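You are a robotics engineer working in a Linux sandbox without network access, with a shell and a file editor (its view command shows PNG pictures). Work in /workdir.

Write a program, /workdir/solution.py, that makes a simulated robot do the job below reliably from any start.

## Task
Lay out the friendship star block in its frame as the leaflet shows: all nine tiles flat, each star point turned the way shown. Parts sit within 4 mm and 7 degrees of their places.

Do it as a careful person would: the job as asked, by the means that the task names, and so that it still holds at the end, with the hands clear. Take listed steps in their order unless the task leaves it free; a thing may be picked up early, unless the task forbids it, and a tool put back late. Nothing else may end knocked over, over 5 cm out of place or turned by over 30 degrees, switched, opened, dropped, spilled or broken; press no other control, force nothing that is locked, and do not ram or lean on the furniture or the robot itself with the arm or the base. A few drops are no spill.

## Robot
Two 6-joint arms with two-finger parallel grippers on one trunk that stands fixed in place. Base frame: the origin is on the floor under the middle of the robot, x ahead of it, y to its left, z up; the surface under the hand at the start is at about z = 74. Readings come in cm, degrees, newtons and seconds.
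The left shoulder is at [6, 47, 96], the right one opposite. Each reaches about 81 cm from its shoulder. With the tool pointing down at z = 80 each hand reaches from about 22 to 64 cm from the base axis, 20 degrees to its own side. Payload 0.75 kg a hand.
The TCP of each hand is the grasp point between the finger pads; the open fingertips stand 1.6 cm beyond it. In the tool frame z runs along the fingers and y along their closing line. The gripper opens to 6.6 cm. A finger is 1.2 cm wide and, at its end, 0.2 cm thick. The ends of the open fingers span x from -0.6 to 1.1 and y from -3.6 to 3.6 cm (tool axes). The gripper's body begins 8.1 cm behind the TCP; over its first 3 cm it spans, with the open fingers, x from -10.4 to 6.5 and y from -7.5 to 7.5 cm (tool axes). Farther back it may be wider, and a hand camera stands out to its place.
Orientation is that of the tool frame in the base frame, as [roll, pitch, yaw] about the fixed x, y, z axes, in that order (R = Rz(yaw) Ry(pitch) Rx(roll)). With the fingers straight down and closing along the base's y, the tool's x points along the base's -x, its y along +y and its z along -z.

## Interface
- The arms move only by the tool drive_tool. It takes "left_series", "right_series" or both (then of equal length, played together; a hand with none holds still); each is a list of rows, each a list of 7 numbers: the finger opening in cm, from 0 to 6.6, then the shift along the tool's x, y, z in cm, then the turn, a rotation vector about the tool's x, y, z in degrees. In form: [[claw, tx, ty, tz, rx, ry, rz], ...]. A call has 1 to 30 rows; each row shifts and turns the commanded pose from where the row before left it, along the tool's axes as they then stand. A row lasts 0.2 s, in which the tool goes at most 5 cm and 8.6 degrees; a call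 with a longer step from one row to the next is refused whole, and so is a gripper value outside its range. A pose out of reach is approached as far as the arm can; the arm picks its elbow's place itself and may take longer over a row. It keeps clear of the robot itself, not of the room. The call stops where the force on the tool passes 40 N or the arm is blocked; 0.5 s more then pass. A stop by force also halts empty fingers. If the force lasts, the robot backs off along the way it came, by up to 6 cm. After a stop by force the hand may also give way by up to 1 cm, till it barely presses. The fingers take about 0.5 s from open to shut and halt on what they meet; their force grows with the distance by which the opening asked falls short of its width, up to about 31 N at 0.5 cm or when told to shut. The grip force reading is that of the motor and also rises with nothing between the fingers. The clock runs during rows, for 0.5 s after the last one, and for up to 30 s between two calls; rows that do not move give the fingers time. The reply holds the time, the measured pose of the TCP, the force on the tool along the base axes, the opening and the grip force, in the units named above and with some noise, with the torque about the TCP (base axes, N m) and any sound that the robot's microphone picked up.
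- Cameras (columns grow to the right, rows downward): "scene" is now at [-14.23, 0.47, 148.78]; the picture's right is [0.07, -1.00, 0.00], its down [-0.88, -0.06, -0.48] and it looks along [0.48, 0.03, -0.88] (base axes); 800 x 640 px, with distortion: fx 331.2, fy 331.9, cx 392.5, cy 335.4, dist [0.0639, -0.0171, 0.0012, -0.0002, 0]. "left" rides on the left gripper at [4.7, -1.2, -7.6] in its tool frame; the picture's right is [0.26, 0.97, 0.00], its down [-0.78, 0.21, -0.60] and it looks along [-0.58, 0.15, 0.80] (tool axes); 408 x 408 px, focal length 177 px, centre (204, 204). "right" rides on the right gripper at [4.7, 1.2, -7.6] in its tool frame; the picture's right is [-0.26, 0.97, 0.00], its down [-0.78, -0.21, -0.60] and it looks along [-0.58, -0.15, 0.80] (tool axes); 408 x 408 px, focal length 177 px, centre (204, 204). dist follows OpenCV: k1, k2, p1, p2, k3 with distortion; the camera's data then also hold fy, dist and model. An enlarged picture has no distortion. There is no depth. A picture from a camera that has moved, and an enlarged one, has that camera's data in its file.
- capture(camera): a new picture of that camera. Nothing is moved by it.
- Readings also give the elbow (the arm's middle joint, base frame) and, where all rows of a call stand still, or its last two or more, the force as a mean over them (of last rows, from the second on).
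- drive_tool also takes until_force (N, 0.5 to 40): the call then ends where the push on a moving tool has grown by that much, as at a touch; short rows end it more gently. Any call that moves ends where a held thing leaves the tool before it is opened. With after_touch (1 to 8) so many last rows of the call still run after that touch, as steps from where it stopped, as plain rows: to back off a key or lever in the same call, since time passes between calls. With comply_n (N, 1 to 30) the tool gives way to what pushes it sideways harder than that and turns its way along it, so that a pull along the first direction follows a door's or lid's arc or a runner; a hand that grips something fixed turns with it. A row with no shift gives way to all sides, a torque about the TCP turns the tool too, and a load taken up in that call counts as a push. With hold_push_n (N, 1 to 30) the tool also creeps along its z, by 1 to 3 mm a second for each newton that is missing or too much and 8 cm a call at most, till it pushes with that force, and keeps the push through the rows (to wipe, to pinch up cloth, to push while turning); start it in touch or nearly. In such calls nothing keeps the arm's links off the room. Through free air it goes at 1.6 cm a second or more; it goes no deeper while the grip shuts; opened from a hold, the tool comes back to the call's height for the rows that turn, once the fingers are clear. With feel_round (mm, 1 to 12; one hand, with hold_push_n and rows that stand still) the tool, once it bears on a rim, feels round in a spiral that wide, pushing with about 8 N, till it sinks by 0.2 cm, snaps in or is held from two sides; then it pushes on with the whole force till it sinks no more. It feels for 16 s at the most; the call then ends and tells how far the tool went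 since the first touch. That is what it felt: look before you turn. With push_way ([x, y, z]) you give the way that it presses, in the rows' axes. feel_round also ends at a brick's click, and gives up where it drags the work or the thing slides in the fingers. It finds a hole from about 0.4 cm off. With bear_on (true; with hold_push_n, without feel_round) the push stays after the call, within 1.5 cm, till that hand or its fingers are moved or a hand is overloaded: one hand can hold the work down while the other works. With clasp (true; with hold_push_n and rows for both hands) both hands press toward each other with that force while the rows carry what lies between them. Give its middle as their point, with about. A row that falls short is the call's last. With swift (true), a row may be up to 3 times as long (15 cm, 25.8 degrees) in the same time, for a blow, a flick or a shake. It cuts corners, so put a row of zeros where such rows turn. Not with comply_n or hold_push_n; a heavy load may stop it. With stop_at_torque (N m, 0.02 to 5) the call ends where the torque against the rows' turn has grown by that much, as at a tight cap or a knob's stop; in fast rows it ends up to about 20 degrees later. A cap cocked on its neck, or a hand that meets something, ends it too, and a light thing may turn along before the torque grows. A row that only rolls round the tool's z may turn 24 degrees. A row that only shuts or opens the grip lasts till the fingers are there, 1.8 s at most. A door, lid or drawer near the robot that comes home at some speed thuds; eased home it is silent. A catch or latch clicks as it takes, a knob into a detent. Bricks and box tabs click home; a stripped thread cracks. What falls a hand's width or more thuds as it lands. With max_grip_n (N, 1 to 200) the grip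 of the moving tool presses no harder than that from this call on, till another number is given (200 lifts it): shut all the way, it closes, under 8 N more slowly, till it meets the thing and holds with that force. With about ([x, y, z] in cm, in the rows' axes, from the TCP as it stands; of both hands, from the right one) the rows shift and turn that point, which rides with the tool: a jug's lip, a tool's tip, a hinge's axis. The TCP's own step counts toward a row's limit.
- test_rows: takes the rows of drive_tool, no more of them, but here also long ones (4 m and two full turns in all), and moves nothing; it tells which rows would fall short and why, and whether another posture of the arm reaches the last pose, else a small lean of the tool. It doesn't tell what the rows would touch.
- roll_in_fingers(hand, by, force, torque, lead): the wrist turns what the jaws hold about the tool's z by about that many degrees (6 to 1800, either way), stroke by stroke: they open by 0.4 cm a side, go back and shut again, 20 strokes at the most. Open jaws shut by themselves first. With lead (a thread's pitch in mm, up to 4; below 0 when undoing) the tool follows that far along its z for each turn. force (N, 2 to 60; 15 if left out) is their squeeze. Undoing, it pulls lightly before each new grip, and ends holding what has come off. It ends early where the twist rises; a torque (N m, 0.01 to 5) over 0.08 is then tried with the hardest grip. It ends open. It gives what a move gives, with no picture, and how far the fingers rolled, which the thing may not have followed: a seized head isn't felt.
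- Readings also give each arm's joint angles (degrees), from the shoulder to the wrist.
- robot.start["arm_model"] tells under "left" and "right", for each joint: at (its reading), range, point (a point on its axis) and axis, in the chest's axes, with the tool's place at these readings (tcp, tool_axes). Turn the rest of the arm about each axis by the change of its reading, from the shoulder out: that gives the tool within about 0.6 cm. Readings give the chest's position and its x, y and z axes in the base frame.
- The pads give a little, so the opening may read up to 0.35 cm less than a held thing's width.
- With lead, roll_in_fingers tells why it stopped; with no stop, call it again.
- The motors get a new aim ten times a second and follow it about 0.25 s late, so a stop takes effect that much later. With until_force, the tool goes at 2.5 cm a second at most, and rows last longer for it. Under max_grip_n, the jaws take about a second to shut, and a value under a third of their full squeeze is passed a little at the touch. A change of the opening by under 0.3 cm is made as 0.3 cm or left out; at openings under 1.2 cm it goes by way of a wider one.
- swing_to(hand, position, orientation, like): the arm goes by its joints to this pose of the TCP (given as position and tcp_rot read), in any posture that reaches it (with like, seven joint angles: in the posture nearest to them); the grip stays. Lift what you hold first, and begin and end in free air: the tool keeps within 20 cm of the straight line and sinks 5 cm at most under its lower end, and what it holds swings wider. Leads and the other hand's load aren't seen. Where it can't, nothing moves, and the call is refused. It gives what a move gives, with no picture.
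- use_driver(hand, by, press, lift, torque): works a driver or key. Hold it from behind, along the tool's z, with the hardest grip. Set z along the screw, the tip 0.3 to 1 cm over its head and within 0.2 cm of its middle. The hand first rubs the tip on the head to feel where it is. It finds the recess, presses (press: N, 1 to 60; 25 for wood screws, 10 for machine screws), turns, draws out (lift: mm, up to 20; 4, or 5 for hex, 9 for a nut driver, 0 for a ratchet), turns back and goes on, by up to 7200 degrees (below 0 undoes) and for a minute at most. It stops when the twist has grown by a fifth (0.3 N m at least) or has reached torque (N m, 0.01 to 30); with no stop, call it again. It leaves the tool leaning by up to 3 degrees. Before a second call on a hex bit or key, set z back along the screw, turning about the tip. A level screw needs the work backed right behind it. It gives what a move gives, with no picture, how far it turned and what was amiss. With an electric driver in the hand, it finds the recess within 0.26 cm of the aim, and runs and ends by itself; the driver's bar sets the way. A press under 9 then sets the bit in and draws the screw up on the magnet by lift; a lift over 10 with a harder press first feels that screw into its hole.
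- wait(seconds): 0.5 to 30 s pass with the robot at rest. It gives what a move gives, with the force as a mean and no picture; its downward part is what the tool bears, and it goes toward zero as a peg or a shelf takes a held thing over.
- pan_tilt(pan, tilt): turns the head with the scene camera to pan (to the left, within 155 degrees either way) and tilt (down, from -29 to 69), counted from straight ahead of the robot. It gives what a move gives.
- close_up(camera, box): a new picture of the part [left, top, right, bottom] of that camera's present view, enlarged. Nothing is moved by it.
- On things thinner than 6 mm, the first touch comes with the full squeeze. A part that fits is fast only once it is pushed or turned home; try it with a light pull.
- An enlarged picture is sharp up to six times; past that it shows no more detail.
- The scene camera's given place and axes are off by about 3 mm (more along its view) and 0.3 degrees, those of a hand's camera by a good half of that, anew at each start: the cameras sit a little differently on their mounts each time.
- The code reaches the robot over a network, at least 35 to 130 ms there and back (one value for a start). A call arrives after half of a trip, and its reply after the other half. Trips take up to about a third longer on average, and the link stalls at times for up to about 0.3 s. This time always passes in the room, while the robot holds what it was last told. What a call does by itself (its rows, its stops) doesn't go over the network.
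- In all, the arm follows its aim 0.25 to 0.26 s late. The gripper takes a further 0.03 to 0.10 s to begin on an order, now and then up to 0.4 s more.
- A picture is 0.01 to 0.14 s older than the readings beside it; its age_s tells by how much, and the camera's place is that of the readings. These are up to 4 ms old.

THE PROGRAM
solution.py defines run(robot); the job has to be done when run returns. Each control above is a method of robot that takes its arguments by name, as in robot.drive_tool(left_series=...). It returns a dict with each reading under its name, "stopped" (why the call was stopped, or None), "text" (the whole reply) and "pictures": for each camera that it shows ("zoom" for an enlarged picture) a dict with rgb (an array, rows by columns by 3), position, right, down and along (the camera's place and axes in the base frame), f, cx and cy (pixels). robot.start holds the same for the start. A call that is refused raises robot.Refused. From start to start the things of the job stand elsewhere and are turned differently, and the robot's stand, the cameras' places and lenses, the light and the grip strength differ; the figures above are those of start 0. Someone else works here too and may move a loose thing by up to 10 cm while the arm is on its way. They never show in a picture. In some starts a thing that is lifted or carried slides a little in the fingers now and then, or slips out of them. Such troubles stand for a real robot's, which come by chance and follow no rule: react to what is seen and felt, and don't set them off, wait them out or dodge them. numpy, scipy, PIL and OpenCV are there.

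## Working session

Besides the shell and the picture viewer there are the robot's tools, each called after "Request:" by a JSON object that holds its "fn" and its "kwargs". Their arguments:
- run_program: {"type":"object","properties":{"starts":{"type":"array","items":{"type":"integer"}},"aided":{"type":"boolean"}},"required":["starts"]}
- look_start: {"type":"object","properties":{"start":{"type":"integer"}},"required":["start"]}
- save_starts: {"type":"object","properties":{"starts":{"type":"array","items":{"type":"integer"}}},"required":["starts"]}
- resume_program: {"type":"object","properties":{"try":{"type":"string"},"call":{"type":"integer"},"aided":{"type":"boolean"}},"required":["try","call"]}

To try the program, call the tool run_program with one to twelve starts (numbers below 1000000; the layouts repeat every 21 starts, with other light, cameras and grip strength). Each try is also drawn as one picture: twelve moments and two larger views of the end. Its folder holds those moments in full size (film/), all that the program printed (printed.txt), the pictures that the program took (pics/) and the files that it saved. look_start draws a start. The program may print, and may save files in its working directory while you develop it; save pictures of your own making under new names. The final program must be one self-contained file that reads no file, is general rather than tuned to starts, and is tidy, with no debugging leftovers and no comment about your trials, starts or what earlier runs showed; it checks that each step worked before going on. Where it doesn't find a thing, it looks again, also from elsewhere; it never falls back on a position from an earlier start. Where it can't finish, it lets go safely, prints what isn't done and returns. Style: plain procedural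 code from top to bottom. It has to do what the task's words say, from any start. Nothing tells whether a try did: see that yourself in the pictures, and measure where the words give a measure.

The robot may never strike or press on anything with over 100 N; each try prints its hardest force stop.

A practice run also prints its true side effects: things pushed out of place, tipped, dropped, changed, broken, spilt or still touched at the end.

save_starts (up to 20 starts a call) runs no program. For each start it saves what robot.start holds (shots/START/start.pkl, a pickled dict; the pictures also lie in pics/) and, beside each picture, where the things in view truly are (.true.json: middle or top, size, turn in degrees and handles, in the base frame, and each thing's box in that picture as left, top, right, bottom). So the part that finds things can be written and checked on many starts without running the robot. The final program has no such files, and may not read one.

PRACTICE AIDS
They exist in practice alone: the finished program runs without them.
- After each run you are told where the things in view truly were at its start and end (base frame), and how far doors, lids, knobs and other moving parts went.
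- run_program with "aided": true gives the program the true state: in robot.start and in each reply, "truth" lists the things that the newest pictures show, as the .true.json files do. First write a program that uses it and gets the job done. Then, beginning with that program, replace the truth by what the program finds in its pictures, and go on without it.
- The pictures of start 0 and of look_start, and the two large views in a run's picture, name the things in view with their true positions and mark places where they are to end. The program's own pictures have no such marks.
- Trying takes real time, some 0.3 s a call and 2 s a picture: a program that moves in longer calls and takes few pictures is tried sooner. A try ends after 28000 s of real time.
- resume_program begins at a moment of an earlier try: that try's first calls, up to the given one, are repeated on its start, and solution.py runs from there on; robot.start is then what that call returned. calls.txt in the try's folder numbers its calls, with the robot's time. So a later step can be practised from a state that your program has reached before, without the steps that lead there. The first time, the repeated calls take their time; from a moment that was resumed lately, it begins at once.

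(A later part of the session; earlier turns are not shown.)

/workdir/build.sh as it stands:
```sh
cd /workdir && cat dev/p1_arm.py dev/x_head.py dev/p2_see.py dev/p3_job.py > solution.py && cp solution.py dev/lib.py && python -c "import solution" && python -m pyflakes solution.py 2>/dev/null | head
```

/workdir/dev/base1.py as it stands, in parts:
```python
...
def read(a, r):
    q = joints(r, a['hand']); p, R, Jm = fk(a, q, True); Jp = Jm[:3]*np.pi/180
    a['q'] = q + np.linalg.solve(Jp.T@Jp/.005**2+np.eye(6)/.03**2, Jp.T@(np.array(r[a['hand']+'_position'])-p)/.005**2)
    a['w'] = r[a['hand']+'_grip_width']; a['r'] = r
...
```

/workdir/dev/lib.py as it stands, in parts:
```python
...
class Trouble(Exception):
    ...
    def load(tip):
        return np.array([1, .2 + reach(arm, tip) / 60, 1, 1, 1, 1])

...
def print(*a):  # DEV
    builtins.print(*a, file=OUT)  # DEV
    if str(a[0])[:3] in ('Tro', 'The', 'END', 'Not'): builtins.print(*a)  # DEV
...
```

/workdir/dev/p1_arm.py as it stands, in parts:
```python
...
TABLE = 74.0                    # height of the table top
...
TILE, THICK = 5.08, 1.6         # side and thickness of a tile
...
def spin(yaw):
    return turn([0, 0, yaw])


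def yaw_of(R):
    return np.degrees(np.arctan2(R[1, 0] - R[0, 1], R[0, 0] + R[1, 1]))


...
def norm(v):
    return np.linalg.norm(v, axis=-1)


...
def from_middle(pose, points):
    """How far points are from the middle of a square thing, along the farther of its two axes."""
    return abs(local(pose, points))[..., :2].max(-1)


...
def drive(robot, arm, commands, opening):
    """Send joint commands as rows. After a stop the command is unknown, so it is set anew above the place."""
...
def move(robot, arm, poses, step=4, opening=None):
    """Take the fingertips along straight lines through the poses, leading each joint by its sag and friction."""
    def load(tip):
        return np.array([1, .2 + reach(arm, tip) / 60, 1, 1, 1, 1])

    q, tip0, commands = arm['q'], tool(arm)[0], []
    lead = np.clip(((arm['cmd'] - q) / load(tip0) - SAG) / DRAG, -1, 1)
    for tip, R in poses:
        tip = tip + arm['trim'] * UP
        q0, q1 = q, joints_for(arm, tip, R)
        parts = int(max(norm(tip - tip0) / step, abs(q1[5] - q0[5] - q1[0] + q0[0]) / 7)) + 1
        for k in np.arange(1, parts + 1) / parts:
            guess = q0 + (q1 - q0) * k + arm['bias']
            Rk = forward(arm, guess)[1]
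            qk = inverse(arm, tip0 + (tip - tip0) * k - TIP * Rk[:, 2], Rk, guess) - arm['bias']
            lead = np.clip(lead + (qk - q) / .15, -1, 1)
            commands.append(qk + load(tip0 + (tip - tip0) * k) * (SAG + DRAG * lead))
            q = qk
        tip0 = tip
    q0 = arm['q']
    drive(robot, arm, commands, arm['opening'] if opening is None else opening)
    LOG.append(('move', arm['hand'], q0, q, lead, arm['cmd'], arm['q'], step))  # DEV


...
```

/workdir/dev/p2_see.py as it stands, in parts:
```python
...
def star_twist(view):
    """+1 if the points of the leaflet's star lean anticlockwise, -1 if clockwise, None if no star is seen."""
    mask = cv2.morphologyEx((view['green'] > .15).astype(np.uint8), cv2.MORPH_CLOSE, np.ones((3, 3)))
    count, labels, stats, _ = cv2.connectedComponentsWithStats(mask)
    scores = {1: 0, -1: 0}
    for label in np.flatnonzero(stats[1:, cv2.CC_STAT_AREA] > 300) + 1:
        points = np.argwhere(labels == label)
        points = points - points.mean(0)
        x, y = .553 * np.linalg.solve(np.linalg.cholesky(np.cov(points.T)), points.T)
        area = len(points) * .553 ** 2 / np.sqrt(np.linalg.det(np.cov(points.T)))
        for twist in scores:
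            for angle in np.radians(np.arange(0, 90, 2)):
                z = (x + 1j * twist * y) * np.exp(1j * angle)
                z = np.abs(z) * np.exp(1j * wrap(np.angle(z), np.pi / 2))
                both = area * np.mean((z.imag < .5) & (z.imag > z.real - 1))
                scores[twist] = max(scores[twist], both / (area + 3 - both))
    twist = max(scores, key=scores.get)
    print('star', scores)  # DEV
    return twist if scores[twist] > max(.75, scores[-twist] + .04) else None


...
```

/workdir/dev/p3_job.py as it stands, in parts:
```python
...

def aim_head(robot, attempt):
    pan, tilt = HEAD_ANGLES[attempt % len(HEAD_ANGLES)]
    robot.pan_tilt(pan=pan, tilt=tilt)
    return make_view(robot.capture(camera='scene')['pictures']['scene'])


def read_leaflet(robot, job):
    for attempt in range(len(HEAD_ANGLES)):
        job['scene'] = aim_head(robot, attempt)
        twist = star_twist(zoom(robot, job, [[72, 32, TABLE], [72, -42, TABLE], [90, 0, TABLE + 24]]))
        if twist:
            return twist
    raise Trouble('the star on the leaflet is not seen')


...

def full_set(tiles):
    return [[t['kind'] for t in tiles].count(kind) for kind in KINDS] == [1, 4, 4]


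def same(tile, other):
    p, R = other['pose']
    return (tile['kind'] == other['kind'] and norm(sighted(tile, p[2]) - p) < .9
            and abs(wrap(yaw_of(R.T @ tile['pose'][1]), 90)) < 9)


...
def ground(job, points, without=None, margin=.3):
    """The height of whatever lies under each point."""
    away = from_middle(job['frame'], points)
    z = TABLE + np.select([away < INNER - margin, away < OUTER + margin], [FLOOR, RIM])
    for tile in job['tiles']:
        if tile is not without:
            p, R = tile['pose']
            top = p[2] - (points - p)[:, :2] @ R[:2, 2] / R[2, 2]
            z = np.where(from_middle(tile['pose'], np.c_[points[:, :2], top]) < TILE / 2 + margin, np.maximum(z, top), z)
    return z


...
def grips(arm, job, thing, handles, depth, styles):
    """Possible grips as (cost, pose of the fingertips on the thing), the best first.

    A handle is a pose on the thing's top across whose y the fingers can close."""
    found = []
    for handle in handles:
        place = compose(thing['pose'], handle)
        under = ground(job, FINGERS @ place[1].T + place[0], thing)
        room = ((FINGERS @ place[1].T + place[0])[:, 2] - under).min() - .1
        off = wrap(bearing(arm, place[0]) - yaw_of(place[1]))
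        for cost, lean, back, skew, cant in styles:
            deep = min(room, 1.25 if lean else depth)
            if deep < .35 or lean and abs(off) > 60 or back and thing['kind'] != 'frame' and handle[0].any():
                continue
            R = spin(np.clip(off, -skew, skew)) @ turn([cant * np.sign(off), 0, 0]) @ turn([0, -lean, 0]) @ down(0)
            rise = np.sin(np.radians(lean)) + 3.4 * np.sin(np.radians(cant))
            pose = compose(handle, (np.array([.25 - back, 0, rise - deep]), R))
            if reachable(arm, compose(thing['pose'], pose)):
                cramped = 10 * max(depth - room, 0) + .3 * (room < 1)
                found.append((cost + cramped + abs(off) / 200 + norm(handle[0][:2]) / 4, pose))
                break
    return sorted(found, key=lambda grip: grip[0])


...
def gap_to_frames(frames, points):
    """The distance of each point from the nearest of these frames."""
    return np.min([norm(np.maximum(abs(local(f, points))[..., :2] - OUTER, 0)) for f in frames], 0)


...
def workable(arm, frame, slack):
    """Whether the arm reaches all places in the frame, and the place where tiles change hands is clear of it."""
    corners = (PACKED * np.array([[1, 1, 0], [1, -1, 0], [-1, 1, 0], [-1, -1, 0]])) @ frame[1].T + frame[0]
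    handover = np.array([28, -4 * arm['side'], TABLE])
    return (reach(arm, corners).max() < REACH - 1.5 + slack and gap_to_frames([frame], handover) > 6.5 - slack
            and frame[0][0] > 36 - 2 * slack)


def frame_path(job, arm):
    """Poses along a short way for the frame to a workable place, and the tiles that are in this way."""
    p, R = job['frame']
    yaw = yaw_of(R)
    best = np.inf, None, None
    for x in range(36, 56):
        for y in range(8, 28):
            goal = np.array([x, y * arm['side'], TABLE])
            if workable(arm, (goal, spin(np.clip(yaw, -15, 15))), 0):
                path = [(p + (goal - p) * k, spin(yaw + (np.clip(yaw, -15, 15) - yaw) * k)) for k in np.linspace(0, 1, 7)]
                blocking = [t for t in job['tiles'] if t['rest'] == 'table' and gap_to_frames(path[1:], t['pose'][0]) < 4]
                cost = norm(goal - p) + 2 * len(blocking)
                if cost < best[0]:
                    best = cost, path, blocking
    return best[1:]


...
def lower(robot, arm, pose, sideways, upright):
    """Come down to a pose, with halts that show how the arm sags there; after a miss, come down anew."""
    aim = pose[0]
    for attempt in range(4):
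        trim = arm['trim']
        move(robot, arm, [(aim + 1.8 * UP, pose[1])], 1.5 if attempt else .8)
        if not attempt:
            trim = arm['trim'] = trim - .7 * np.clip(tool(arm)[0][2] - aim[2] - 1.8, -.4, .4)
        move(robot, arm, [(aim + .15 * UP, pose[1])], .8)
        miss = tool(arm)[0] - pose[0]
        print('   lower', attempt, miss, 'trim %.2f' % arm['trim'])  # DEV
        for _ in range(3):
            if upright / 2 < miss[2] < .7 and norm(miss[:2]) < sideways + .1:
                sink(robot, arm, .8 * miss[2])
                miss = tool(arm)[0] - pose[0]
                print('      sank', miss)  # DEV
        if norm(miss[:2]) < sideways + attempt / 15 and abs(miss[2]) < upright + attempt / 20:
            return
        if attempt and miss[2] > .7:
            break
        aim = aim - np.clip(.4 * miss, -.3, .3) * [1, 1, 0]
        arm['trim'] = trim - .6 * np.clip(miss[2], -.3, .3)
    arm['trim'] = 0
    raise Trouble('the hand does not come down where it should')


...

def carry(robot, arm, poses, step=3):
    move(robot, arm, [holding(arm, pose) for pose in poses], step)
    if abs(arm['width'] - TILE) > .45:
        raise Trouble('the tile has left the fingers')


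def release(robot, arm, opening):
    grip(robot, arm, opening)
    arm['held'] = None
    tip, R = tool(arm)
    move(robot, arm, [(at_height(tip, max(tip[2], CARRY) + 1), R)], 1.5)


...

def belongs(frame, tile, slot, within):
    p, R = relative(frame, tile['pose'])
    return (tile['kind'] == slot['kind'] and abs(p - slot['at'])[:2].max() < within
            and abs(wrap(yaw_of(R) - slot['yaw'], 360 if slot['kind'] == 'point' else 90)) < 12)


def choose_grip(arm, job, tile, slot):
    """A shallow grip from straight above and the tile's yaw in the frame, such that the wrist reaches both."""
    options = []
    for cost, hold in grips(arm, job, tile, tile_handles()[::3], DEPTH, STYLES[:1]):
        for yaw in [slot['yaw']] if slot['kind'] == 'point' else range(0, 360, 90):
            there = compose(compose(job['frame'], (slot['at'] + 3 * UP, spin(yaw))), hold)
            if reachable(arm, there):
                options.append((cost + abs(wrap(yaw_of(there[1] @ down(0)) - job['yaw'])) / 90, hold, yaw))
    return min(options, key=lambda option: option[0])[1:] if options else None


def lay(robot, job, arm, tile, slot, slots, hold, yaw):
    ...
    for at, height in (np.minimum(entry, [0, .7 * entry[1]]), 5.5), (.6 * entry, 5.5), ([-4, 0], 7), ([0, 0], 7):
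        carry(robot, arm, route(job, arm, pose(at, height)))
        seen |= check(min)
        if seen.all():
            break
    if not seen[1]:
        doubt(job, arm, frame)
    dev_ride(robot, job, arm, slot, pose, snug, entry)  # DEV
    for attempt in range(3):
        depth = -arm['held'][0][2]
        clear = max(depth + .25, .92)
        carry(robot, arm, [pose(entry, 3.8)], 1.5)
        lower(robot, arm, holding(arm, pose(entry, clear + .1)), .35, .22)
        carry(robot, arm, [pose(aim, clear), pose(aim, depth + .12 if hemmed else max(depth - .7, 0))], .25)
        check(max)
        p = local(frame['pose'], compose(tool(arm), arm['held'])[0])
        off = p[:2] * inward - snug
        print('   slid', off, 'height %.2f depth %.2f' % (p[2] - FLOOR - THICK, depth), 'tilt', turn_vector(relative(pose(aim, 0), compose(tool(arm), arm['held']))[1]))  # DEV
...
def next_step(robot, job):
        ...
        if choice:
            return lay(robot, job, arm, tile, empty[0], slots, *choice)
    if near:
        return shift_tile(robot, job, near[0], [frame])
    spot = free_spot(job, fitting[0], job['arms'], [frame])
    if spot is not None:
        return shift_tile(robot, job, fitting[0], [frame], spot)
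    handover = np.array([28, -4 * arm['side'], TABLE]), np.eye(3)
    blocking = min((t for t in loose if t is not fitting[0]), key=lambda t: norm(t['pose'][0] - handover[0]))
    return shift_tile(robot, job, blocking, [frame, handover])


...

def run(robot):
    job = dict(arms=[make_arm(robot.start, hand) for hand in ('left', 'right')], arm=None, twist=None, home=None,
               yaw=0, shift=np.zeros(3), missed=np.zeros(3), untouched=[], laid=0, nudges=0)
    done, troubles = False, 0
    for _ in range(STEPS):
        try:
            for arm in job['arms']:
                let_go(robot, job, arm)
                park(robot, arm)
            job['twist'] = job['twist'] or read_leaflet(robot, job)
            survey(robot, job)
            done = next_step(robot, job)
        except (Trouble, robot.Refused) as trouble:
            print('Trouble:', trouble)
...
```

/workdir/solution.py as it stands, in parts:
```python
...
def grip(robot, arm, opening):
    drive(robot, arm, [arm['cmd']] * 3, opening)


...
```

Request:
{"fn": "run_program", "kwargs": {"starts": [0,1,17,5,9,14], "aided": true}}

```text
start 0: the program ran to its end; ended at 633 s after 424 calls; force stops 0; side effects: none; picture: runs/021_start0/film.png
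truly, at the start (base frame, cm): block frame middle [56.2, -2.5, 74.8], turned -88.0 degrees; corner tile middle [58.8, 20.0, 74.8], turned 31.0 degrees; star point tile middle [32.1, -33.2, 74.8], turned -131.0 degrees; corner tile middle [54.4, -22.3, 74.8], turned 53.0 degrees; star point tile middle [33.3, 0.5, 74.8], turned -167.0 degrees; centre tile middle [67.3, 28.6, 74.8], turned -65.0 degrees; star point tile middle [46.4, -31.8, 74.8], turned 19.0 degrees; corner tile middle [38.0, -14.7, 74.8], turned -99.0 degrees; star point tile middle [47.0, 24.7, 74.8], turned -121.0 degrees; corner tile middle [35.2, 32.2, 74.8], turned 87.0 degrees
truly, at the end (base frame, cm): block frame middle [55.6, -1.4, 74.8], turned -89.0 degrees; corner tile middle [50.6, -6.8, 75.6], turned -89.0 degrees; star point tile middle [55.3, 3.5, 75.6], turned 2.0 degrees; corner tile middle [60.8, -6.5, 75.6], turned 1.0 degrees; star point tile middle [60.7, -1.4, 75.6], turned -89.0 degrees; centre tile middle [55.6, -1.6, 75.6], turned -179.0 degrees; star point tile middle [55.7, -6.6, 75.6], turned -179.0 degrees; corner tile middle [60.4, 3.7, 75.6], turned -178.0 degrees; star point tile middle [50.5, -1.7, 75.6], turned 91.0 degrees; corner tile middle [50.3, 3.4, 75.6], turned 1.0 degrees
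Trouble: the fingers missed the corner
The block is laid: all nine tiles lie flat in the frame as the leaflet shows.
END laid 9

start 1: the program ran to its end; ended at 632 s after 419 calls; force stops 0; side effects: none; picture: runs/021_start1/film.png
truly, at the start (base frame, cm): block frame middle [45.8, -5.2, 74.8], turned 78.0 degrees; corner tile middle [65.2, 10.9, 74.8], turned -113.0 degrees; star point tile middle [46.1, -28.6, 74.8], turned 47.0 degrees; corner tile middle [41.3, -37.5, 74.8], turned 74.0 degrees; star point tile middle [70.5, 23.9, 74.8], turned -18.0 degrees; centre tile middle [62.6, -14.3, 74.8], turned 88.0 degrees; star point tile middle [58.0, -29.3, 74.8], turned -106.0 degrees; corner tile middle [60.3, -37.0, 74.8], turned -99.0 degrees; star point tile middle [61.3, 23.1, 74.8], turned 89.0 degrees; corner tile middle [39.3, 28.0, 74.8], turned 97.0 degrees
truly, at the end (base frame, cm): block frame middle [43.4, -4.7, 74.8], turned 78.0 degrees; corner tile middle [37.5, -8.8, 75.6], turned 168.0 degrees; star point tile middle [42.5, -9.9, 75.6], turned 168.0 degrees; corner tile middle [49.6, -1.0, 75.6], turned -12.0 degrees; star point tile middle [38.6, -3.8, 75.6], turned 78.0 degrees; centre tile middle [43.5, -4.9, 75.6], turned 78.0 degrees; star point tile middle [48.5, -5.9, 75.6], turned -102.0 degrees; corner tile middle [47.5, -10.9, 75.6], turned -102.0 degrees; star point tile middle [44.6, 0.1, 75.6], turned -12.0 degrees; corner tile middle [39.5, 1.2, 75.6], turned -12.0 degrees
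Trouble: a move was stopped: stopped in row 8 (right hand): the held thing left the tool; the commanded pose is now the measured one
The block is laid: all nine tiles lie flat in the frame as the leaflet shows.
END laid 9

start 17: the program ran to its end; ended at 600 s after 399 calls; force stops 0; side effects: none; picture: runs/021_start17/film.png
truly, at the start (base frame, cm): block frame middle [57.9, -14.8, 74.8], turned 88.0 degrees; corner tile middle [33.2, 11.2, 74.8], turned 123.0 degrees; star point tile middle [33.2, -29.2, 74.8], turned 33.0 degrees; corner tile middle [56.6, -39.6, 74.8], turned 40.0 degrees; star point tile middle [40.1, -8.9, 74.8], turned -104.0 degrees; centre tile middle [47.0, 26.7, 74.8], turned -16.0 degrees; star point tile middle [43.6, -35.1, 74.8], turned 119.0 degrees; corner tile middle [47.7, -48.3, 74.8], turned 141.0 degrees; star point tile middle [56.1, 15.1, 74.8], turned 59.0 degrees; corner tile middle [67.3, 10.5, 74.8], turned 14.0 degrees
truly, at the end (base frame, cm): block frame middle [57.7, -14.0, 74.8], turned 88.0 degrees; corner tile middle [52.3, -19.1, 75.6], turned 88.0 degrees; star point tile middle [57.8, -9.0, 75.6], turned -2.0 degrees; corner tile middle [62.5, -19.4, 75.6], turned -2.0 degrees; star point tile middle [57.4, -19.2, 75.6], turned 178.0 degrees; centre tile middle [57.6, -14.2, 75.6], turned -92.0 degrees; star point tile middle [62.7, -14.4, 75.6], turned -92.0 degrees; corner tile middle [62.8, -9.2, 75.6], turned 178.0 degrees; star point tile middle [52.6, -14.0, 75.6], turned 88.0 degrees; corner tile middle [52.7, -8.9, 75.6], turned -92.0 degrees
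Trouble: the fingers missed the point
Trouble: a move was stopped: stopped in row 6 (right hand): the held thing left the tool; the commanded pose is now the measured one
The block is laid: all nine tiles lie flat in the frame as the leaflet shows.
END laid 9

start 5: the program ran to its end; ended at 581 s after 396 calls; force stops 0; side effects: none; picture: runs/021_start5/film.png
truly, at the start (base frame, cm): block frame middle [56.0, 1.1, 74.8], turned -97.0 degrees; corner tile middle [57.0, 33.3, 74.8], turned 173.0 degrees; star point tile middle [55.2, -17.0, 74.8], turned 159.0 degrees; corner tile middle [58.8, -28.2, 74.8], turned 157.0 degrees; star point tile middle [53.4, 24.1, 74.8], turned 128.0 degrees; centre tile middle [39.4, 25.7, 74.8], turned -113.0 degrees; star point tile middle [44.6, -25.4, 74.8], turned 96.0 degrees; corner tile middle [68.1, -22.3, 74.8], turned 1.0 degrees; star point tile middle [68.7, 30.6, 74.8], turned -20.0 degrees; corner tile middle [35.8, 37.6, 74.8], turned 144.0 degrees
truly, at the end (base frame, cm): block frame middle [55.9, 0.0, 74.8], turned -102.0 degrees; corner tile middle [61.8, 4.1, 75.6], turned 168.0 degrees; star point tile middle [54.7, -4.8, 75.6], turned 168.0 degrees; corner tile middle [51.8, 6.2, 75.6], turned -102.0 degrees; star point tile middle [56.8, 5.2, 75.6], turned -12.0 degrees; centre tile middle [55.8, 0.2, 75.6], turned -102.0 degrees; star point tile middle [50.8, 1.2, 75.6], turned 78.0 degrees; corner tile middle [49.7, -3.7, 75.6], turned 78.0 degrees; star point tile middle [60.7, -0.9, 75.6], turned -102.0 degrees; corner tile middle [59.7, -6.0, 75.6], turned 168.0 degrees
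Trouble: the fingers missed the point
The block is laid: all nine tiles lie flat in the frame as the leaflet shows.
END laid 9

start 9: the program ran to its end; ended at 568 s after 379 calls; force stops 0; side effects: none; picture: runs/021_start9/film.png
truly, at the start (base frame, cm): block frame middle [43.3, -1.6, 74.8], turned -178.0 degrees; corner tile middle [53.1, 25.2, 74.8], turned 78.0 degrees; star point tile middle [33.1, -20.8, 74.8], turned -157.0 degrees; corner tile middle [67.1, -29.1, 74.8], turned 180.0 degrees; star point tile middle [70.5, 23.0, 74.8], turned -56.0 degrees; centre tile middle [60.1, 10.3, 74.8], turned -109.0 degrees; star point tile middle [44.2, -34.3, 74.8], turned 91.0 degrees; corner tile middle [58.2, -18.7, 74.8], turned -152.0 degrees; star point tile middle [36.6, 19.1, 74.8], turned -109.0 degrees; corner tile middle [61.7, -1.0, 74.8], turned -139.0 degrees
truly, at the end (base frame, cm): block frame middle [40.5, -2.7, 74.8], turned -176.0 degrees; corner tile middle [35.0, 1.9, 75.6], turned 4.0 degrees; star point tile middle [41.0, -7.9, 75.6], turned -176.0 degrees; corner tile middle [35.9, -8.2, 75.6], turned -176.0 degrees; star point tile middle [35.5, -3.2, 75.6], turned 94.0 degrees; centre tile middle [40.6, -2.8, 75.6], turned -176.0 degrees; star point tile middle [45.7, -2.4, 75.6], turned -86.0 degrees; corner tile middle [46.1, -7.5, 75.6], turned -176.0 degrees; star point tile middle [40.2, 2.3, 75.6], turned 5.0 degrees; corner tile middle [45.3, 2.7, 75.6], turned -176.0 degrees
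The block is laid: all nine tiles lie flat in the frame as the leaflet shows.
END laid 9

start 14: the program ran to its end; ended at 608 s after 400 calls; force stops 0; side effects: none; picture: runs/021_start14/film.png
truly, at the start (base frame, cm): block frame middle [53.6, -8.7, 74.8], turned 1.0 degrees; corner tile middle [37.9, 12.7, 74.8], turned 8.0 degrees; star point tile middle [32.6, -15.4, 74.8], turned 20.0 degrees; corner tile middle [29.1, -32.0, 74.8], turned -104.0 degrees; star point tile middle [39.1, 29.6, 74.8], turned 11.0 degrees; centre tile middle [47.8, 30.9, 74.8], turned 61.0 degrees; star point tile middle [57.7, -24.9, 74.8], turned -135.0 degrees; corner tile middle [45.8, -37.8, 74.8], turned 115.0 degrees; star point tile middle [61.0, 8.7, 74.8], turned 57.0 degrees; corner tile middle [63.3, 24.3, 74.8], turned -111.0 degrees
truly, at the end (base frame, cm): block frame middle [53.4, -8.6, 74.8], turned 3.0 degrees; corner tile middle [48.6, -14.1, 75.6], turned -87.0 degrees; star point tile middle [53.7, -13.8, 75.6], turned -177.0 degrees; corner tile middle [58.2, -3.3, 75.6], turned -176.0 degrees; star point tile middle [48.2, -9.0, 75.6], turned 93.0 degrees; centre tile middle [53.4, -8.7, 75.6], turned 3.0 degrees; star point tile middle [58.5, -8.4, 75.6], turned -87.0 degrees; corner tile middle [58.8, -13.5, 75.6], turned 93.0 degrees; star point tile middle [53.1, -3.6, 75.6], turned 4.0 degrees; corner tile middle [48.0, -3.9, 75.6], turned -176.0 degrees
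Trouble: the fingers missed the corner
The block is laid: all nine tiles lie flat in the frame as the leaflet shows.
END laid 9
```

```bash
cd /workdir && for s in 0 17 5 14; do echo == $s; grep -n -B9 -A4 "fingers missed" runs/021_start$s/log.txt | cut -c1-220; done
```

```text
== 0
34-   lower 0 [-0.01  0.11  0.17] trim 0.03
35-      sank [-0.    0.12 -0.13]
36-   grip 4.97 [ 0.02  0.12 -0.08]
37-   route [66.4  28.77] [] [60. 31.]
38-survey [0.75 0.88] [ 44.98 -15.37] 0.9 9 
39-lay [0 0] corner [ 58.39 -33.24  75.6 ] entry [-0.6 -0.6] False
40-   see corner True [0.94 1.   1.   1.   0.94] [ 0.3   0.14 -0.  ] 0.6 bias [-0.18 -0.23  0.11  1.49  1.83  2.93]
41-   lower 0 [-0.07  0.07  0.01] trim -0.05
42-   grip 0.0 [-0.2   0.02 -0.2 ]
43:Trouble: the fingers missed the corner
44-survey [0.9  0.95] [ 45.18 -15.31] 1.0 9 
45-pull [ 45.18 -15.31  74.  ] [ 44. -16.  74.] [ 0.25 -9.19  0.92]
46-   see frame True [0.96 0.   0.   1.   0.6  0.   0.   1.  ] [-0.41 -0.12  0.  ] 0.5 bias [-0.23 -0.14  0.11  1.64  1.59  3.13]
47-   lower 0 [0.02 0.   0.16] trim 0.01
== 17
1-calibrated left [ 4.52 -1.05 -7.53] [1. 1. 1. 1.] [-0.07 -0.01  0.01  0.04] 6.59
2-calibrated right [ 4.61  1.31 -7.67] [1. 1. 1. 1.] [ 0.18  0.03 -0.12 -0.05] 6.59
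3-star {1: np.float64(0.9695639666534012), -1: np.float64(0.8587088369379885)}
4-survey [0. 0.] [ 57.72 -14.66] -2.0 9 
5-shift right point [39.72 -8.77 75.6 ] to [35.  -2.  75.6] cost 0.1 True
6-   see point True [1.   1.   0.78 1.  ] [ 0.  -0.5  0. ] -0.0 bias [ 0.07  0.12 -0.    0.46 -0.4  -0.1 ]
7-   lower 0 [0.05 0.   0.08] trim -0.01
8-   grip 0.0 [0.22 0.   0.07]
9:Trouble: the fingers missed the point
10-survey [ 0.   -0.25] [ 57.72 -14.91] -2.0 9 
11-shift right point [ 37.93 -15.89  75.6 ] to [ 29.  -16.   75.6] cost 0.2 True
12-   see point True [0.89 1.   1.   1.  ] [0.07 0.11 0.  ] -0.1 bias [ 0.08  0.13  0.04  0.26  0.01 -0.08]
13-   lower 0 [-0.07 -0.09  0.17] trim 0.09
== 5
7-   lower 0 [-0.06  0.05  0.1 ] trim -0.07
8-   grip 4.97 [-0.04  0.09  0.07]
9-   route [39.26 25.75] [] [44. 32.]
10-survey [0.25 0.03] [55.53  1.13] -6.7 9 
11-shift left point [52.76 24.21 75.6 ] to [50.  42.  75.6] cost 0.1 True
12-   see point True [0.94 0.67 0.83 1.   0.33] [-0.62 -0.79 -0.  ] 0.4 bias [-0.06 -0.13 -0.   -1.34  1.25 -1.  ]
13-   see point False [0.44 0.39 0.44 0.78] [0.07 0.23 0.  ] 0.0 bias [-0.03 -0.12 -0.   -1.13  1.18 -1.06]
14-   lower 0 [-0.13  0.07  0.02] trim 0.02
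15-   grip 0.0 [-0.22  0.07 -0.19]
16:Trouble: the fingers missed the point
17-survey [-0.06 -0.36] [55.22  0.74] -6.7 9 
18-shift left point [45.28 17.38 75.6 ] to [49.  41.  75.6] cost 0.1 True
19-   see point True [1.   1.   0.72 1.   0.56] [0.72 0.48 0.  ] 0.4 bias [ 0.05 -0.06  0.06 -0.62  1.36 -1.44]
20-   see point True [1.   1.   1.   0.89] [ 0.04  0.1  -0.  ] 0.1 bias [ 0.05 -0.06  0.05 -0.56  1.35 -1.49]
== 14
26-      sank [-0.12  0.23  0.13]
27-      sank [-0.03  0.14  0.12]
28-   grip 5.03 [-0.12 -0.04  0.08]
29-   route [60.38  8.89] [] [51. 13.]
30-survey [0.48 0.06] [ 47.15 -19.59] 0.6 9 
31-lay [0 0] corner [ 45.52 -37.89  75.6 ] entry [-0.6 -0.6] False
32-   see corner True [0.94 0.89 1.   1.  ] [ 0.31 -0.8  -0.  ] -0.4 bias [ 0.28  0.02  0.04 -0.35 -1.01 -0.47]
33-   lower 0 [-0.11 -0.08 -0.02] trim -0.13
34-   grip 0.0 [-0.16 -0.12 -0.1 ]
35:Trouble: the fingers missed the corner
36-survey [ 0.63 -0.34] [ 47.3  -19.99] 0.6 9 
37-lay [0 0] corner [ 44.34 -47.55  75.6 ] entry [-0.6 -0.6] False
38-   see corner True [0.83 0.94 0.83 0.89 0.83] [0.26 0.44 0.  ] -0.1 bias [ 0.22  0.02  0.07 -0.49 -0.88 -0.47]
39-   lower 0 [-0.02 -0.07  0.1 ] trim -0.09
```

```bash
cd /workdir && ls runs/021_start9 runs/021_start9/film runs/021_start9/pics | head -40; ls runs/021_start9/pics | tail -5; ls shots/0 shots/0/pics; python -c "
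import json;d=json.load(open('shots/0/pics/000_scene.true.json'));print(json.dumps(d)[:2500])"
```

```text
runs/021_start9:
calls.txt
film
film.png
log.pkl
log.txt
pics
printed.txt
solution.py

runs/021_start9/film:
00_0s.png
01_16s.png
02_50s.png
03_74s.png
04_103s.png
05_133s.png
06_179s.png
07_224s.png
08_277s.png
09_349s.png
10_465s.png
11_568s.png

runs/021_start9/pics:
000_left.json
000_left.png
000_right.json
000_right.png
000_scene.json
000_scene.png
005_scene.json
005_scene.png
006_zoom.json
006_zoom.png
007_zoom.json
007_zoom.png
008_zoom.json
008_zoom.png
011_right.json
413_right.png
423_zoom.json
423_zoom.png
424_zoom.json
424_zoom.png
shots/0:
pics
start.pkl

shots/0/pics:
000_left.json
000_left.png
000_left.true.json
000_right.json
000_right.png
000_right.true.json
000_scene.json
000_scene.png
000_scene.true.json
{"time_s": 0.0, "things": [{"name": "block frame", "centre": [56.2, -2.5, 74.8], "size": [21.2, 21.2, 1.6], "yaw": -88.0, "tilt": 0, "foot_top_z": [74.0, 75.6], "box": [384, 222, 460, 281]}, {"name": "corner tile", "centre": [58.8, 20.0, 74.8], "size": [5.1, 5.1, 1.6], "yaw": 31.0, "tilt": 0, "foot_top_z": [74.0, 75.6], "box": [337, 230, 358, 249]}, {"name": "star point tile", "centre": [32.1, -33.2, 74.8], "size": [5.1, 5.1, 1.6], "yaw": -131.0, "tilt": 0, "foot_top_z": [74.0, 75.6], "box": [524, 313, 554, 340]}, {"name": "corner tile", "centre": [54.4, -22.3, 74.8], "size": [5.1, 5.1, 1.6], "yaw": 53.0, "tilt": 0, "foot_top_z": [74.0, 75.6], "box": [477, 247, 502, 269]}, {"name": "star point tile", "centre": [33.3, 0.5, 74.8], "size": [5.1, 5.1, 1.6], "yaw": -167.0, "tilt": 0, "foot_top_z": [74.0, 75.6], "box": [397, 305, 418, 325]}, {"name": "centre tile", "centre": [67.3, 28.6, 74.8], "size": [5.1, 5.1, 1.6], "yaw": -65.0, "tilt": 0, "foot_top_z":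 [74.0, 75.6], "box": [314, 209, 331, 227]}, {"name": "star point tile", "centre": [46.4, -31.8, 74.8], "size": [5.1, 5.1, 1.6], "yaw": 19.0, "tilt": 0, "foot_top_z": [74.0, 75.6], "box": [514, 271, 540, 291]}, {"name": "corner tile", "centre": [38.0, -14.7, 74.8], "size": [5.1, 5.1, 1.6], "yaw": -99.0, "tilt": 0, "foot_top_z": [74.0, 75.6], "box": [454, 292, 476, 313]}, {"name": "star point tile", "centre": [47.0, 24.7, 74.8], "size": [5.1, 5.1, 1.6], "yaw": -121.0, "tilt": 0, "foot_top_z": [74.0, 75.6], "box": [313, 259, 338, 280]}, {"name": "corner tile", "centre": [35.2, 32.2, 74.8], "size": [5.1, 5.1, 1.6], "yaw": 87.0, "tilt": 0, "foot_top_z": [74.0, 75.6], "box": [278, 291, 302, 311]}]}
```

View /workdir/runs/021_start9/film.png

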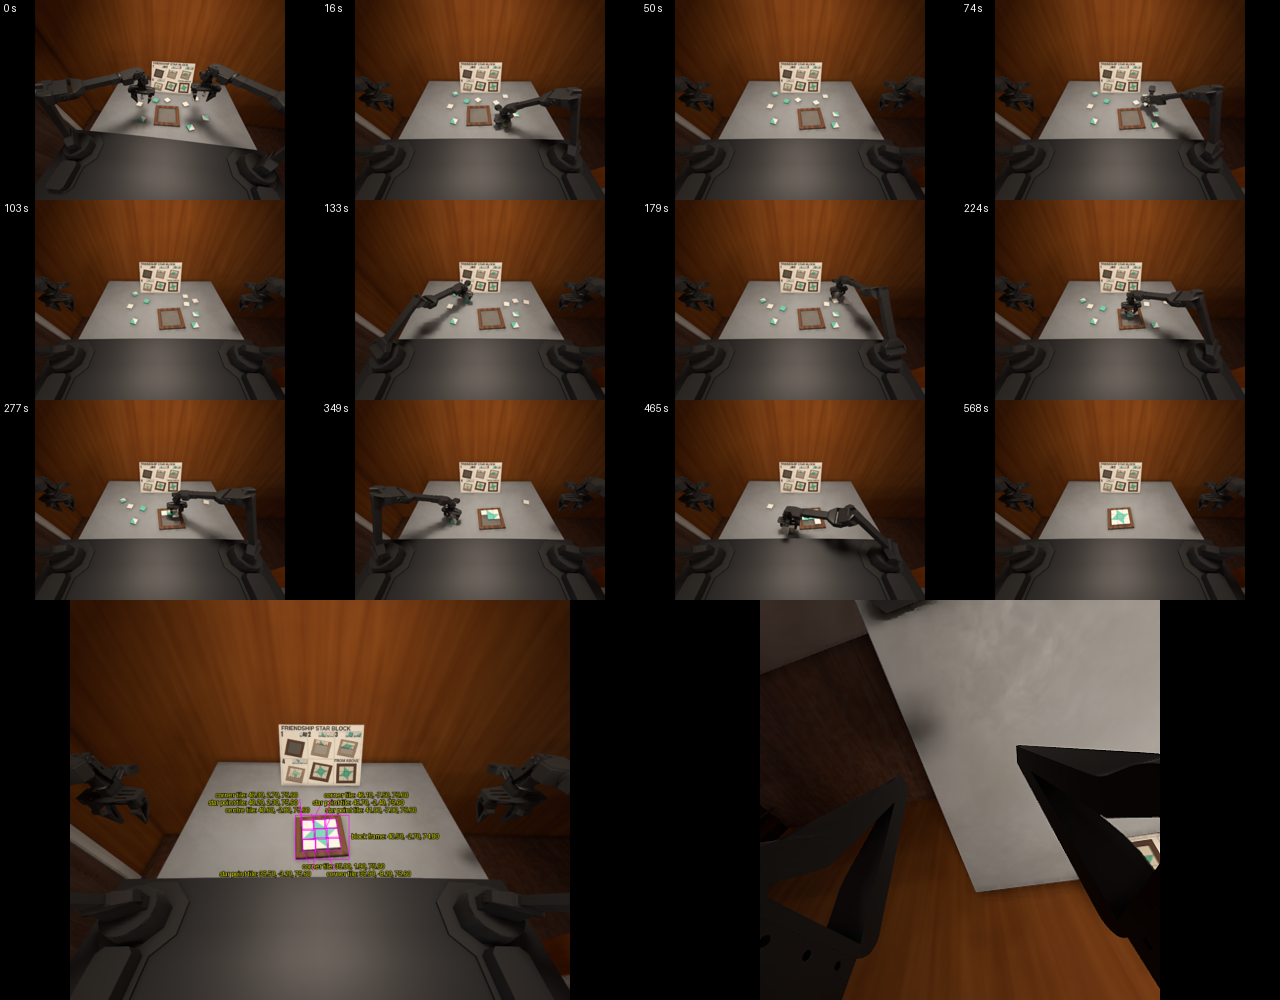

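View /workdir/runs/021_start9/pics/006_zoom.png

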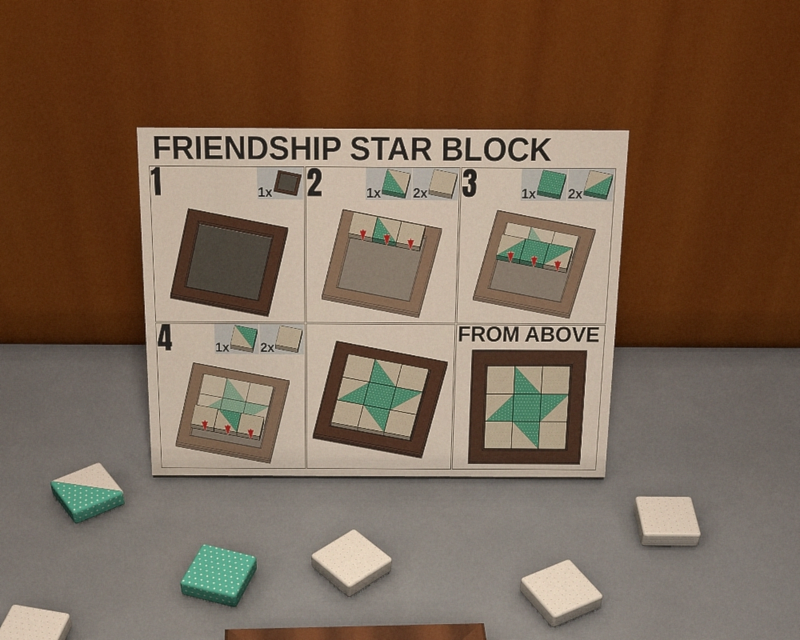

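View /workdir/runs/021_start9/pics/424_zoom.png

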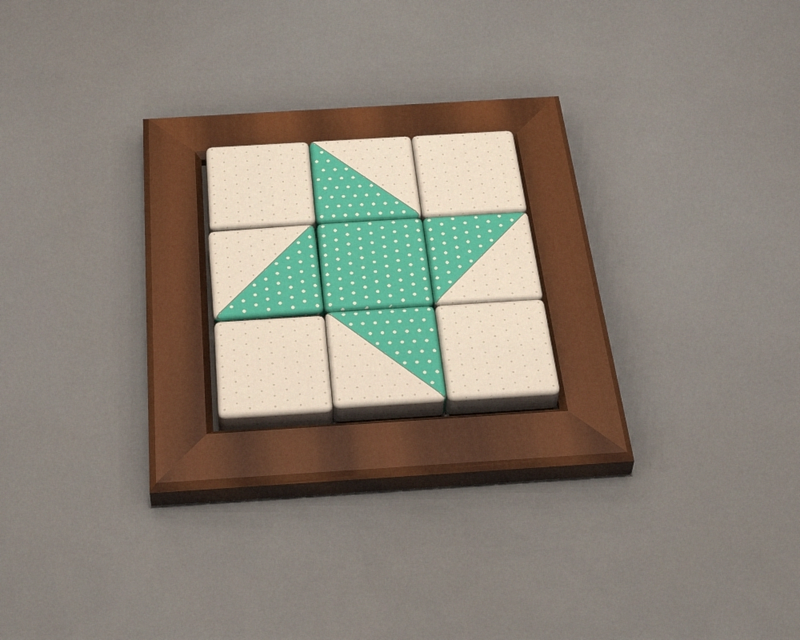

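```bash
cd /workdir && for s in 0 1 17 5 9 14; do grep survey runs/021_start$s/log.txt | tail -1 | cut -c1-400; done; cat runs/021_start9/printed.txt | head; tail -3 runs/021_start9/calls.txt | cut -c1-300
```

```text
survey [0.33 1.32] [54.74 -0.83] 1.1 9 co f 5.01 -5.21 y-0.1 t1.3 | po f 4.99 -0.11 y0.0 t1.1 s0.90 1.00 | co f 4.84 4.99 y0.5 t1.1 | po f -0.08 -5.21 y-0.2 t1.8 s0.85 1.00 | ce f -0.08 -0.11 y-0.1 t1.2 s0.77 1.00 | po f -0.24 4.98 y0.1 t1.3 s0.87 1.00 | co f -5.20 -5.21 y-0.0 t0.7 | po f -5.22 -0.11 y0.1 t1.2 s0.89 1.00 | co f -5.38 4.97 y-0.1 t0.8
survey [ 0.95 -0.15] [43.74 -4.56] -12.0 9 co f 5.15 -5.24 y0.1 t1.8 | po f 5.15 -0.15 y0.1 t0.6 s0.90 1.00 | co f 5.15 4.95 y0.1 t0.8 | po f 0.04 -5.24 y0.1 t1.8 s0.89 1.00 | ce f 0.07 -0.14 y0.2 t1.3 s0.83 1.00 | po f 0.01 4.97 y0.1 t0.3 | co f -5.08 -5.24 y0.1 t0.6 | po f -5.08 -0.14 y-0.0 t1.4 s0.90 1.00 | co f -5.17 4.95 y-0.1 t0.9
survey [ 0.55 -0.56] [ 58.02 -14.45] -2.2 9 co f 5.02 -5.20 y-0.1 t1.3 | po f 5.05 -0.08 y0.1 t0.8 s0.90 1.00 | co f 4.99 5.06 y0.5 t1.2 | po f -0.11 -5.20 y-0.2 t1.3 s0.88 1.00 | ce f -0.05 -0.09 y0.0 t1.3 s0.84 1.00 | po f -0.13 5.07 y0.5 t1.0 s0.90 1.00 | co f -5.28 -5.21 y0.2 t1.2 | po f -5.24 -0.10 y0.3 t1.4 s0.89 1.00 | co f -5.32 5.01 y0.2 t1.0
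survey [ 0.36 -0.23] [55.47 -0.13] -11.9 9 co f 4.97 -5.12 y0.2 t1.9 | po f 4.94 0.07 y0.2 t0.9 | co f 4.94 5.20 y0.3 t1.0 | po f -0.16 -5.06 y0.3 t2.0 s0.88 1.00 | ce f -0.16 0.09 y0.3 t1.2 s0.87 1.00 | po f -0.17 5.21 y0.2 t0.8 s0.91 1.00 | co f -5.32 -5.01 y-0.1 t0.9 | po f -5.33 0.11 y-0.3 t1.4 s0.93 1.00 | co f -5.33 5.21 y-0.3 t1.1
survey [ 0.4  -1.18] [40.92 -3.13] 4.4 9 co f 5.20 -5.23 y-0.1 t1.3 | po f 5.21 -0.14 y0.0 t0.5 s0.93 1.00 | co f 5.20 4.96 y0.1 t0.4 | po f 0.09 -5.24 y-0.1 t1.5 s0.91 1.00 | ce f 0.11 -0.13 y0.2 t1.2 s0.86 1.00 | po f 0.04 4.99 y0.9 t0.6 | co f -5.06 -5.25 y0.2 t1.3 | po f -5.05 -0.15 y0.2 t1.8 s0.93 1.00 | co f -5.18 4.94 y0.1 t1.3
survey [1.3 0. ] [54.01 -8.61] 3.2 9 co f 5.07 -5.21 y-0.2 t1.1 | po f 5.08 -0.11 y0.1 t0.7 s0.92 1.00 | co f 5.02 5.02 y0.7 t0.9 | po f -0.06 -5.21 y-0.2 t1.3 s0.85 1.00 | ce f -0.08 -0.11 y0.3 t0.3 | po f -0.09 5.02 y0.4 t1.0 s0.92 1.00 | co f -5.21 -5.21 y0.2 t1.1 | po f -5.32 -0.11 y0.3 t1.6 s0.93 1.00 | co f -5.25 4.99 y0.3 t1.0
The block is laid: all nine tiles lie flat in the frame as the leaflet shows.
END laid 9
377 566.9 s swing_to
378 567.0 s close_up
379 567.6 s close_up
```

```bash
cd /workdir && python - <<'E'
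def edit(p, pairs):
    s=open(p).read()
    for a,b in pairs:
        assert s.count(a)==1,(a,s.count(a))
        s=s.replace(a,b)
    open(p,'w').write(s)
edit('dev/p1_arm.py',[("    q0 = arm['q']\n    drive(","    q0 = arm['q']  # DEV\n    drive(")])
edit('dev/p3_job.py',[
("""            z = np.where(from_middle(tile['pose'], np.c_[points[:, :2], top]) < TILE / 2 + margin, np.maximum(z, top), z)
""","""            over = from_middle(tile['pose'], np.c_[points[:, :2], top]) < TILE / 2 + margin
            z = np.where(over, np.maximum(z, top), z)
"""),
("""    yaw = yaw_of(R)
    best = np.inf, None, None
    for x in range(36, 56):
        for y in range(8, 28):
            goal = np.array([x, y * arm['side'], TABLE])
            if workable(arm, (goal, spin(np.clip(yaw, -15, 15))), 0):
                path = [(p + (goal - p) * k, spin(yaw + (np.clip(yaw, -15, 15) - yaw) * k)) for k in np.linspace(0, 1, 7)]
                blocking = [t for t in job['tiles'] if t['rest'] == 'table' and gap_to_frames(path[1:], t['pose'][0]) < 4]
""","""    yaw, end_yaw = yaw_of(R), np.clip(yaw_of(R), -15, 15)
    on_table = [t for t in job['tiles'] if t['rest'] == 'table']
    best = np.inf, None, None
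    for x in range(36, 56):
        for y in range(8, 28):
            goal = np.array([x, y * arm['side'], TABLE])
            if workable(arm, (goal, spin(end_yaw)), 0):
                path = [(p + (goal - p) * k, spin(yaw + (end_yaw - yaw) * k)) for k in np.linspace(0, 1, 7)]
                blocking = [t for t in on_table if gap_to_frames(path[1:], t['pose'][0]) < 4]
"""),
("""    blocking = min((t for t in loose if t is not fitting[0]), key=lambda t: norm(t['pose'][0] - handover[0]))
""","""    blocking = min(loose, key=lambda t: (t is fitting[0], norm(t['pose'][0] - handover[0])))
"""),
])
E
cat > final.sh <<'E'
cd /workdir && cat dev/p1_arm.py dev/p2_see.py dev/p3_job.py | grep -v '# DEV' > solution.py && python -c "import solution" && python -m pyflakes solution.py 2>&1 | head
E
sh final.sh; wc solution.py; awk 'length>120{print FILENAME": "FNR": "length}' solution.py; grep -n "DEV\|LOG\|dev_\|dbg\|truth\|open(\|print(" solution.py
```

```text
python3.13: No module named pyflakes
 1142  7716 55881 solution.py
23:BIAS = np.array([.45, .6, .6, 2.5, 2.5, 2.5])       # how far a joint's reading may be from the truth
1127:            print('Trouble:', trouble)
1136:            print('The %s hand is not parked: %s' % (arm['hand'], trouble))
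1138:        print('The block is laid: all nine tiles lie flat in the frame as the leaflet shows.')
1140:        print('Not done: the block is laid, but the frame is not back where it stood.')
1142:        print('Not done: %d of the nine tiles are not in their places.' % (9 - job['laid']))
```

```bash
cd /workdir && cat > dev/unused.py <<'E'
import ast, builtins, re
src=open('solution.py').read(); tree=ast.parse(src)
loads=[n.id for n in ast.walk(tree) if isinstance(n,ast.Name) and isinstance(n.ctx,ast.Load)]
top=set()
for n in tree.body:
    if isinstance(n,(ast.FunctionDef,ast.ClassDef)): top.add(n.name)
    elif isinstance(n,ast.Assign):
        top|={m.id for t in n.targets for m in ast.walk(t) if isinstance(m,ast.Name)}
    elif isinstance(n,(ast.Import,ast.ImportFrom)): top|={a.asname or a.name for a in n.names}
print('unused top', [t for t in top if t not in loads])
for f in tree.body:
    if isinstance(f,ast.FunctionDef):
        st={n.id for n in ast.walk(f) if isinstance(n,ast.Name) and isinstance(n.ctx,ast.Store)}|{a.arg for a in ast.walk(f) if isinstance(a,ast.arg)}|{n.name for n in ast.walk(f) if isinstance(n,(ast.FunctionDef,ast.ExceptHandler)) and n is not f and n.name}
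        ld={n.id for n in ast.walk(f) if isinstance(n,ast.Name) and isinstance(n.ctx,ast.Load)}
        u=st-ld-{'_'}; und=ld-st-top-set(dir(builtins))
        if u or und: print(f.name,'unused',u,'undefined',und)
        sh=st&top
        if sh: print(f.name,'shadows',sh)
for k in sorted(set(re.findall(r"\['(\w+)'\]",src))|set(re.findall(r"[(, ](\w+)=",src))):
    if len(re.findall(r"'%s'"%k,src))==0 and not re.search(r"def .*%s="%k,src): print('key only set?',k,end='; ')
E
python dev/unused.py
```

```text
unused top ['run']
top_edges unused {'eye'} undefined set()
star_twist unused {'count'} undefined set()
calibrate unused {'eye', 'x'} undefined set()
see_held unused {'x'} undefined set()
grips shadows {'grip'}
lay unused {'attempt'} undefined set()
key only set? box; key only set? default; key only set? indices; key only set? keepdims; key only set? key; key only set? like; key only set? mode; key only set? order; key only set? orientation; key only set? pan; key only set? return_predecessors; key only set? size; key only set? tilt; 
```

```bash
cd /workdir && python - <<'E'
def edit(p, pairs):
    s=open(p).read()
    for a,b in pairs:
        assert s.count(a)==1,(a,s.count(a))
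        s=s.replace(a,b)
    open(p,'w').write(s)
edit('dev/p2_see.py',[("    count, labels, stats, _ = cv2","    _, labels, stats, _ = cv2")])
edit('dev/p3_job.py',[
("key=lambda grip: grip[0])","key=lambda option: option[0])"),
("    for attempt in range(3):\n        depth","    for _ in range(3):\n        depth"),
("""def run(robot):
    job = dict(""","""def run(robot):
    \"\"\"Clear the view, survey the table and do one step, till a survey shows the job done.

    Of the job's state, arm is the arm that lays, home is where the frame stood before it was slid into reach, shift
    is how the hands see things less how the scene camera does, and untouched are the tiles that the last step left.\"\"\"
    job = dict("""),
("""def aim_head(robot, attempt):
""","""def aim_head(robot, attempt):
    \"\"\"Turn the head to the next of its angles and give the scene camera's view.\"\"\"
"""),
("""def read_leaflet(robot, job):
""","""def read_leaflet(robot, job):
    \"\"\"Which way the leaflet turns the star's points.\"\"\"
"""),
("""def full_set(tiles):
""","""def full_set(tiles):
    \"\"\"Whether these are one centre, four star points and four corners.\"\"\"
"""),
("""def same(tile, other):
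""","""def same(tile, other):
    \"\"\"Whether a tile just seen is another one, lying as it did.\"\"\"
"""),
("""def carry(robot, arm, poses, step=3):
""","""def carry(robot, arm, poses, step=3):
    \"\"\"Take the held tile through these poses, and check that it is still held.\"\"\"
"""),
("""def belongs(frame, tile, slot, within):
""","""def belongs(frame, tile, slot, within):
    \"\"\"Whether a tile is of a slot's kind, is turned as the slot asks and lies near it.\"\"\"
"""),
("""def release(robot, arm, opening):
""","""def release(robot, arm, opening):
    \"\"\"Open the fingers and lift the hand straight up.\"\"\"
"""),
])
E
sh final.sh; awk 'length>120{print FILENAME": "FNR": "length}' solution.py; python dev/unused.py | head -6; sed -n '1115,$p' solution.py
```

```text
python3.13: No module named pyflakes
unused top ['run']
top_edges unused {'eye'} undefined set()
calibrate unused {'eye', 'x'} undefined set()
see_held unused {'x'} undefined set()
key only set? box; key only set? default; key only set? indices; key only set? keepdims; key only set? key; key only set? like; key only set? mode; key only set? order; key only set? orientation; key only set? pan; key only set? return_predecessors; key only set? size; key only set? tilt;         spot = free_spot(job, dict(pose=compose(tool(arm), arm['held'])), [arm], [job['frame']])
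        set_down(robot, job, arm, arm['taken_at'] if spot is None else spot)
    elif tool(arm)[0][2] < CARRY or arm['held'] is not None:
        release(robot, arm, min(arm['width'] + 1, OPEN))


def run(robot):
    """Clear the view, survey the table and do one step, till a survey shows the job done.

    Of the job's state, arm is the arm that lays, home is where the frame stood before it was slid into reach, shift
    is how the hands see things less how the scene camera does, and untouched are the tiles that the last step left."""
    job = dict(arms=[make_arm(robot.start, hand) for hand in ('left', 'right')], arm=None, twist=None, home=None,
               yaw=0, shift=np.zeros(3), missed=np.zeros(3), untouched=[], laid=0, nudges=0)
    done, troubles = False, 0
    for _ in range(STEPS):
        try:
            for arm in job['arms']:
                let_go(robot, job, arm)
                park(robot, arm)
            job['twist'] = job['twist'] or read_leaflet(robot, job)
            survey(robot, job)
            done = next_step(robot, job)
        except (Trouble, robot.Refused) as trouble:
            print('Trouble:', trouble)
            troubles += 1
        if done or troubles > TROUBLES:
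            break
    for arm in job['arms']:
        try:
            let_go(robot, job, arm)
            park(robot, arm)
        except (Trouble, robot.Refused) as trouble:
            print('The %s hand is not parked: %s' % (arm['hand'], trouble))
    if done:
        print('The block is laid: all nine tiles lie flat in the frame as the leaflet shows.')
    elif job['laid'] == 9:
        print('Not done: the block is laid, but the frame is not back where it stood.')
    else:
        print('Not done: %d of the nine tiles are not in their places.' % (9 - job['laid']))
```

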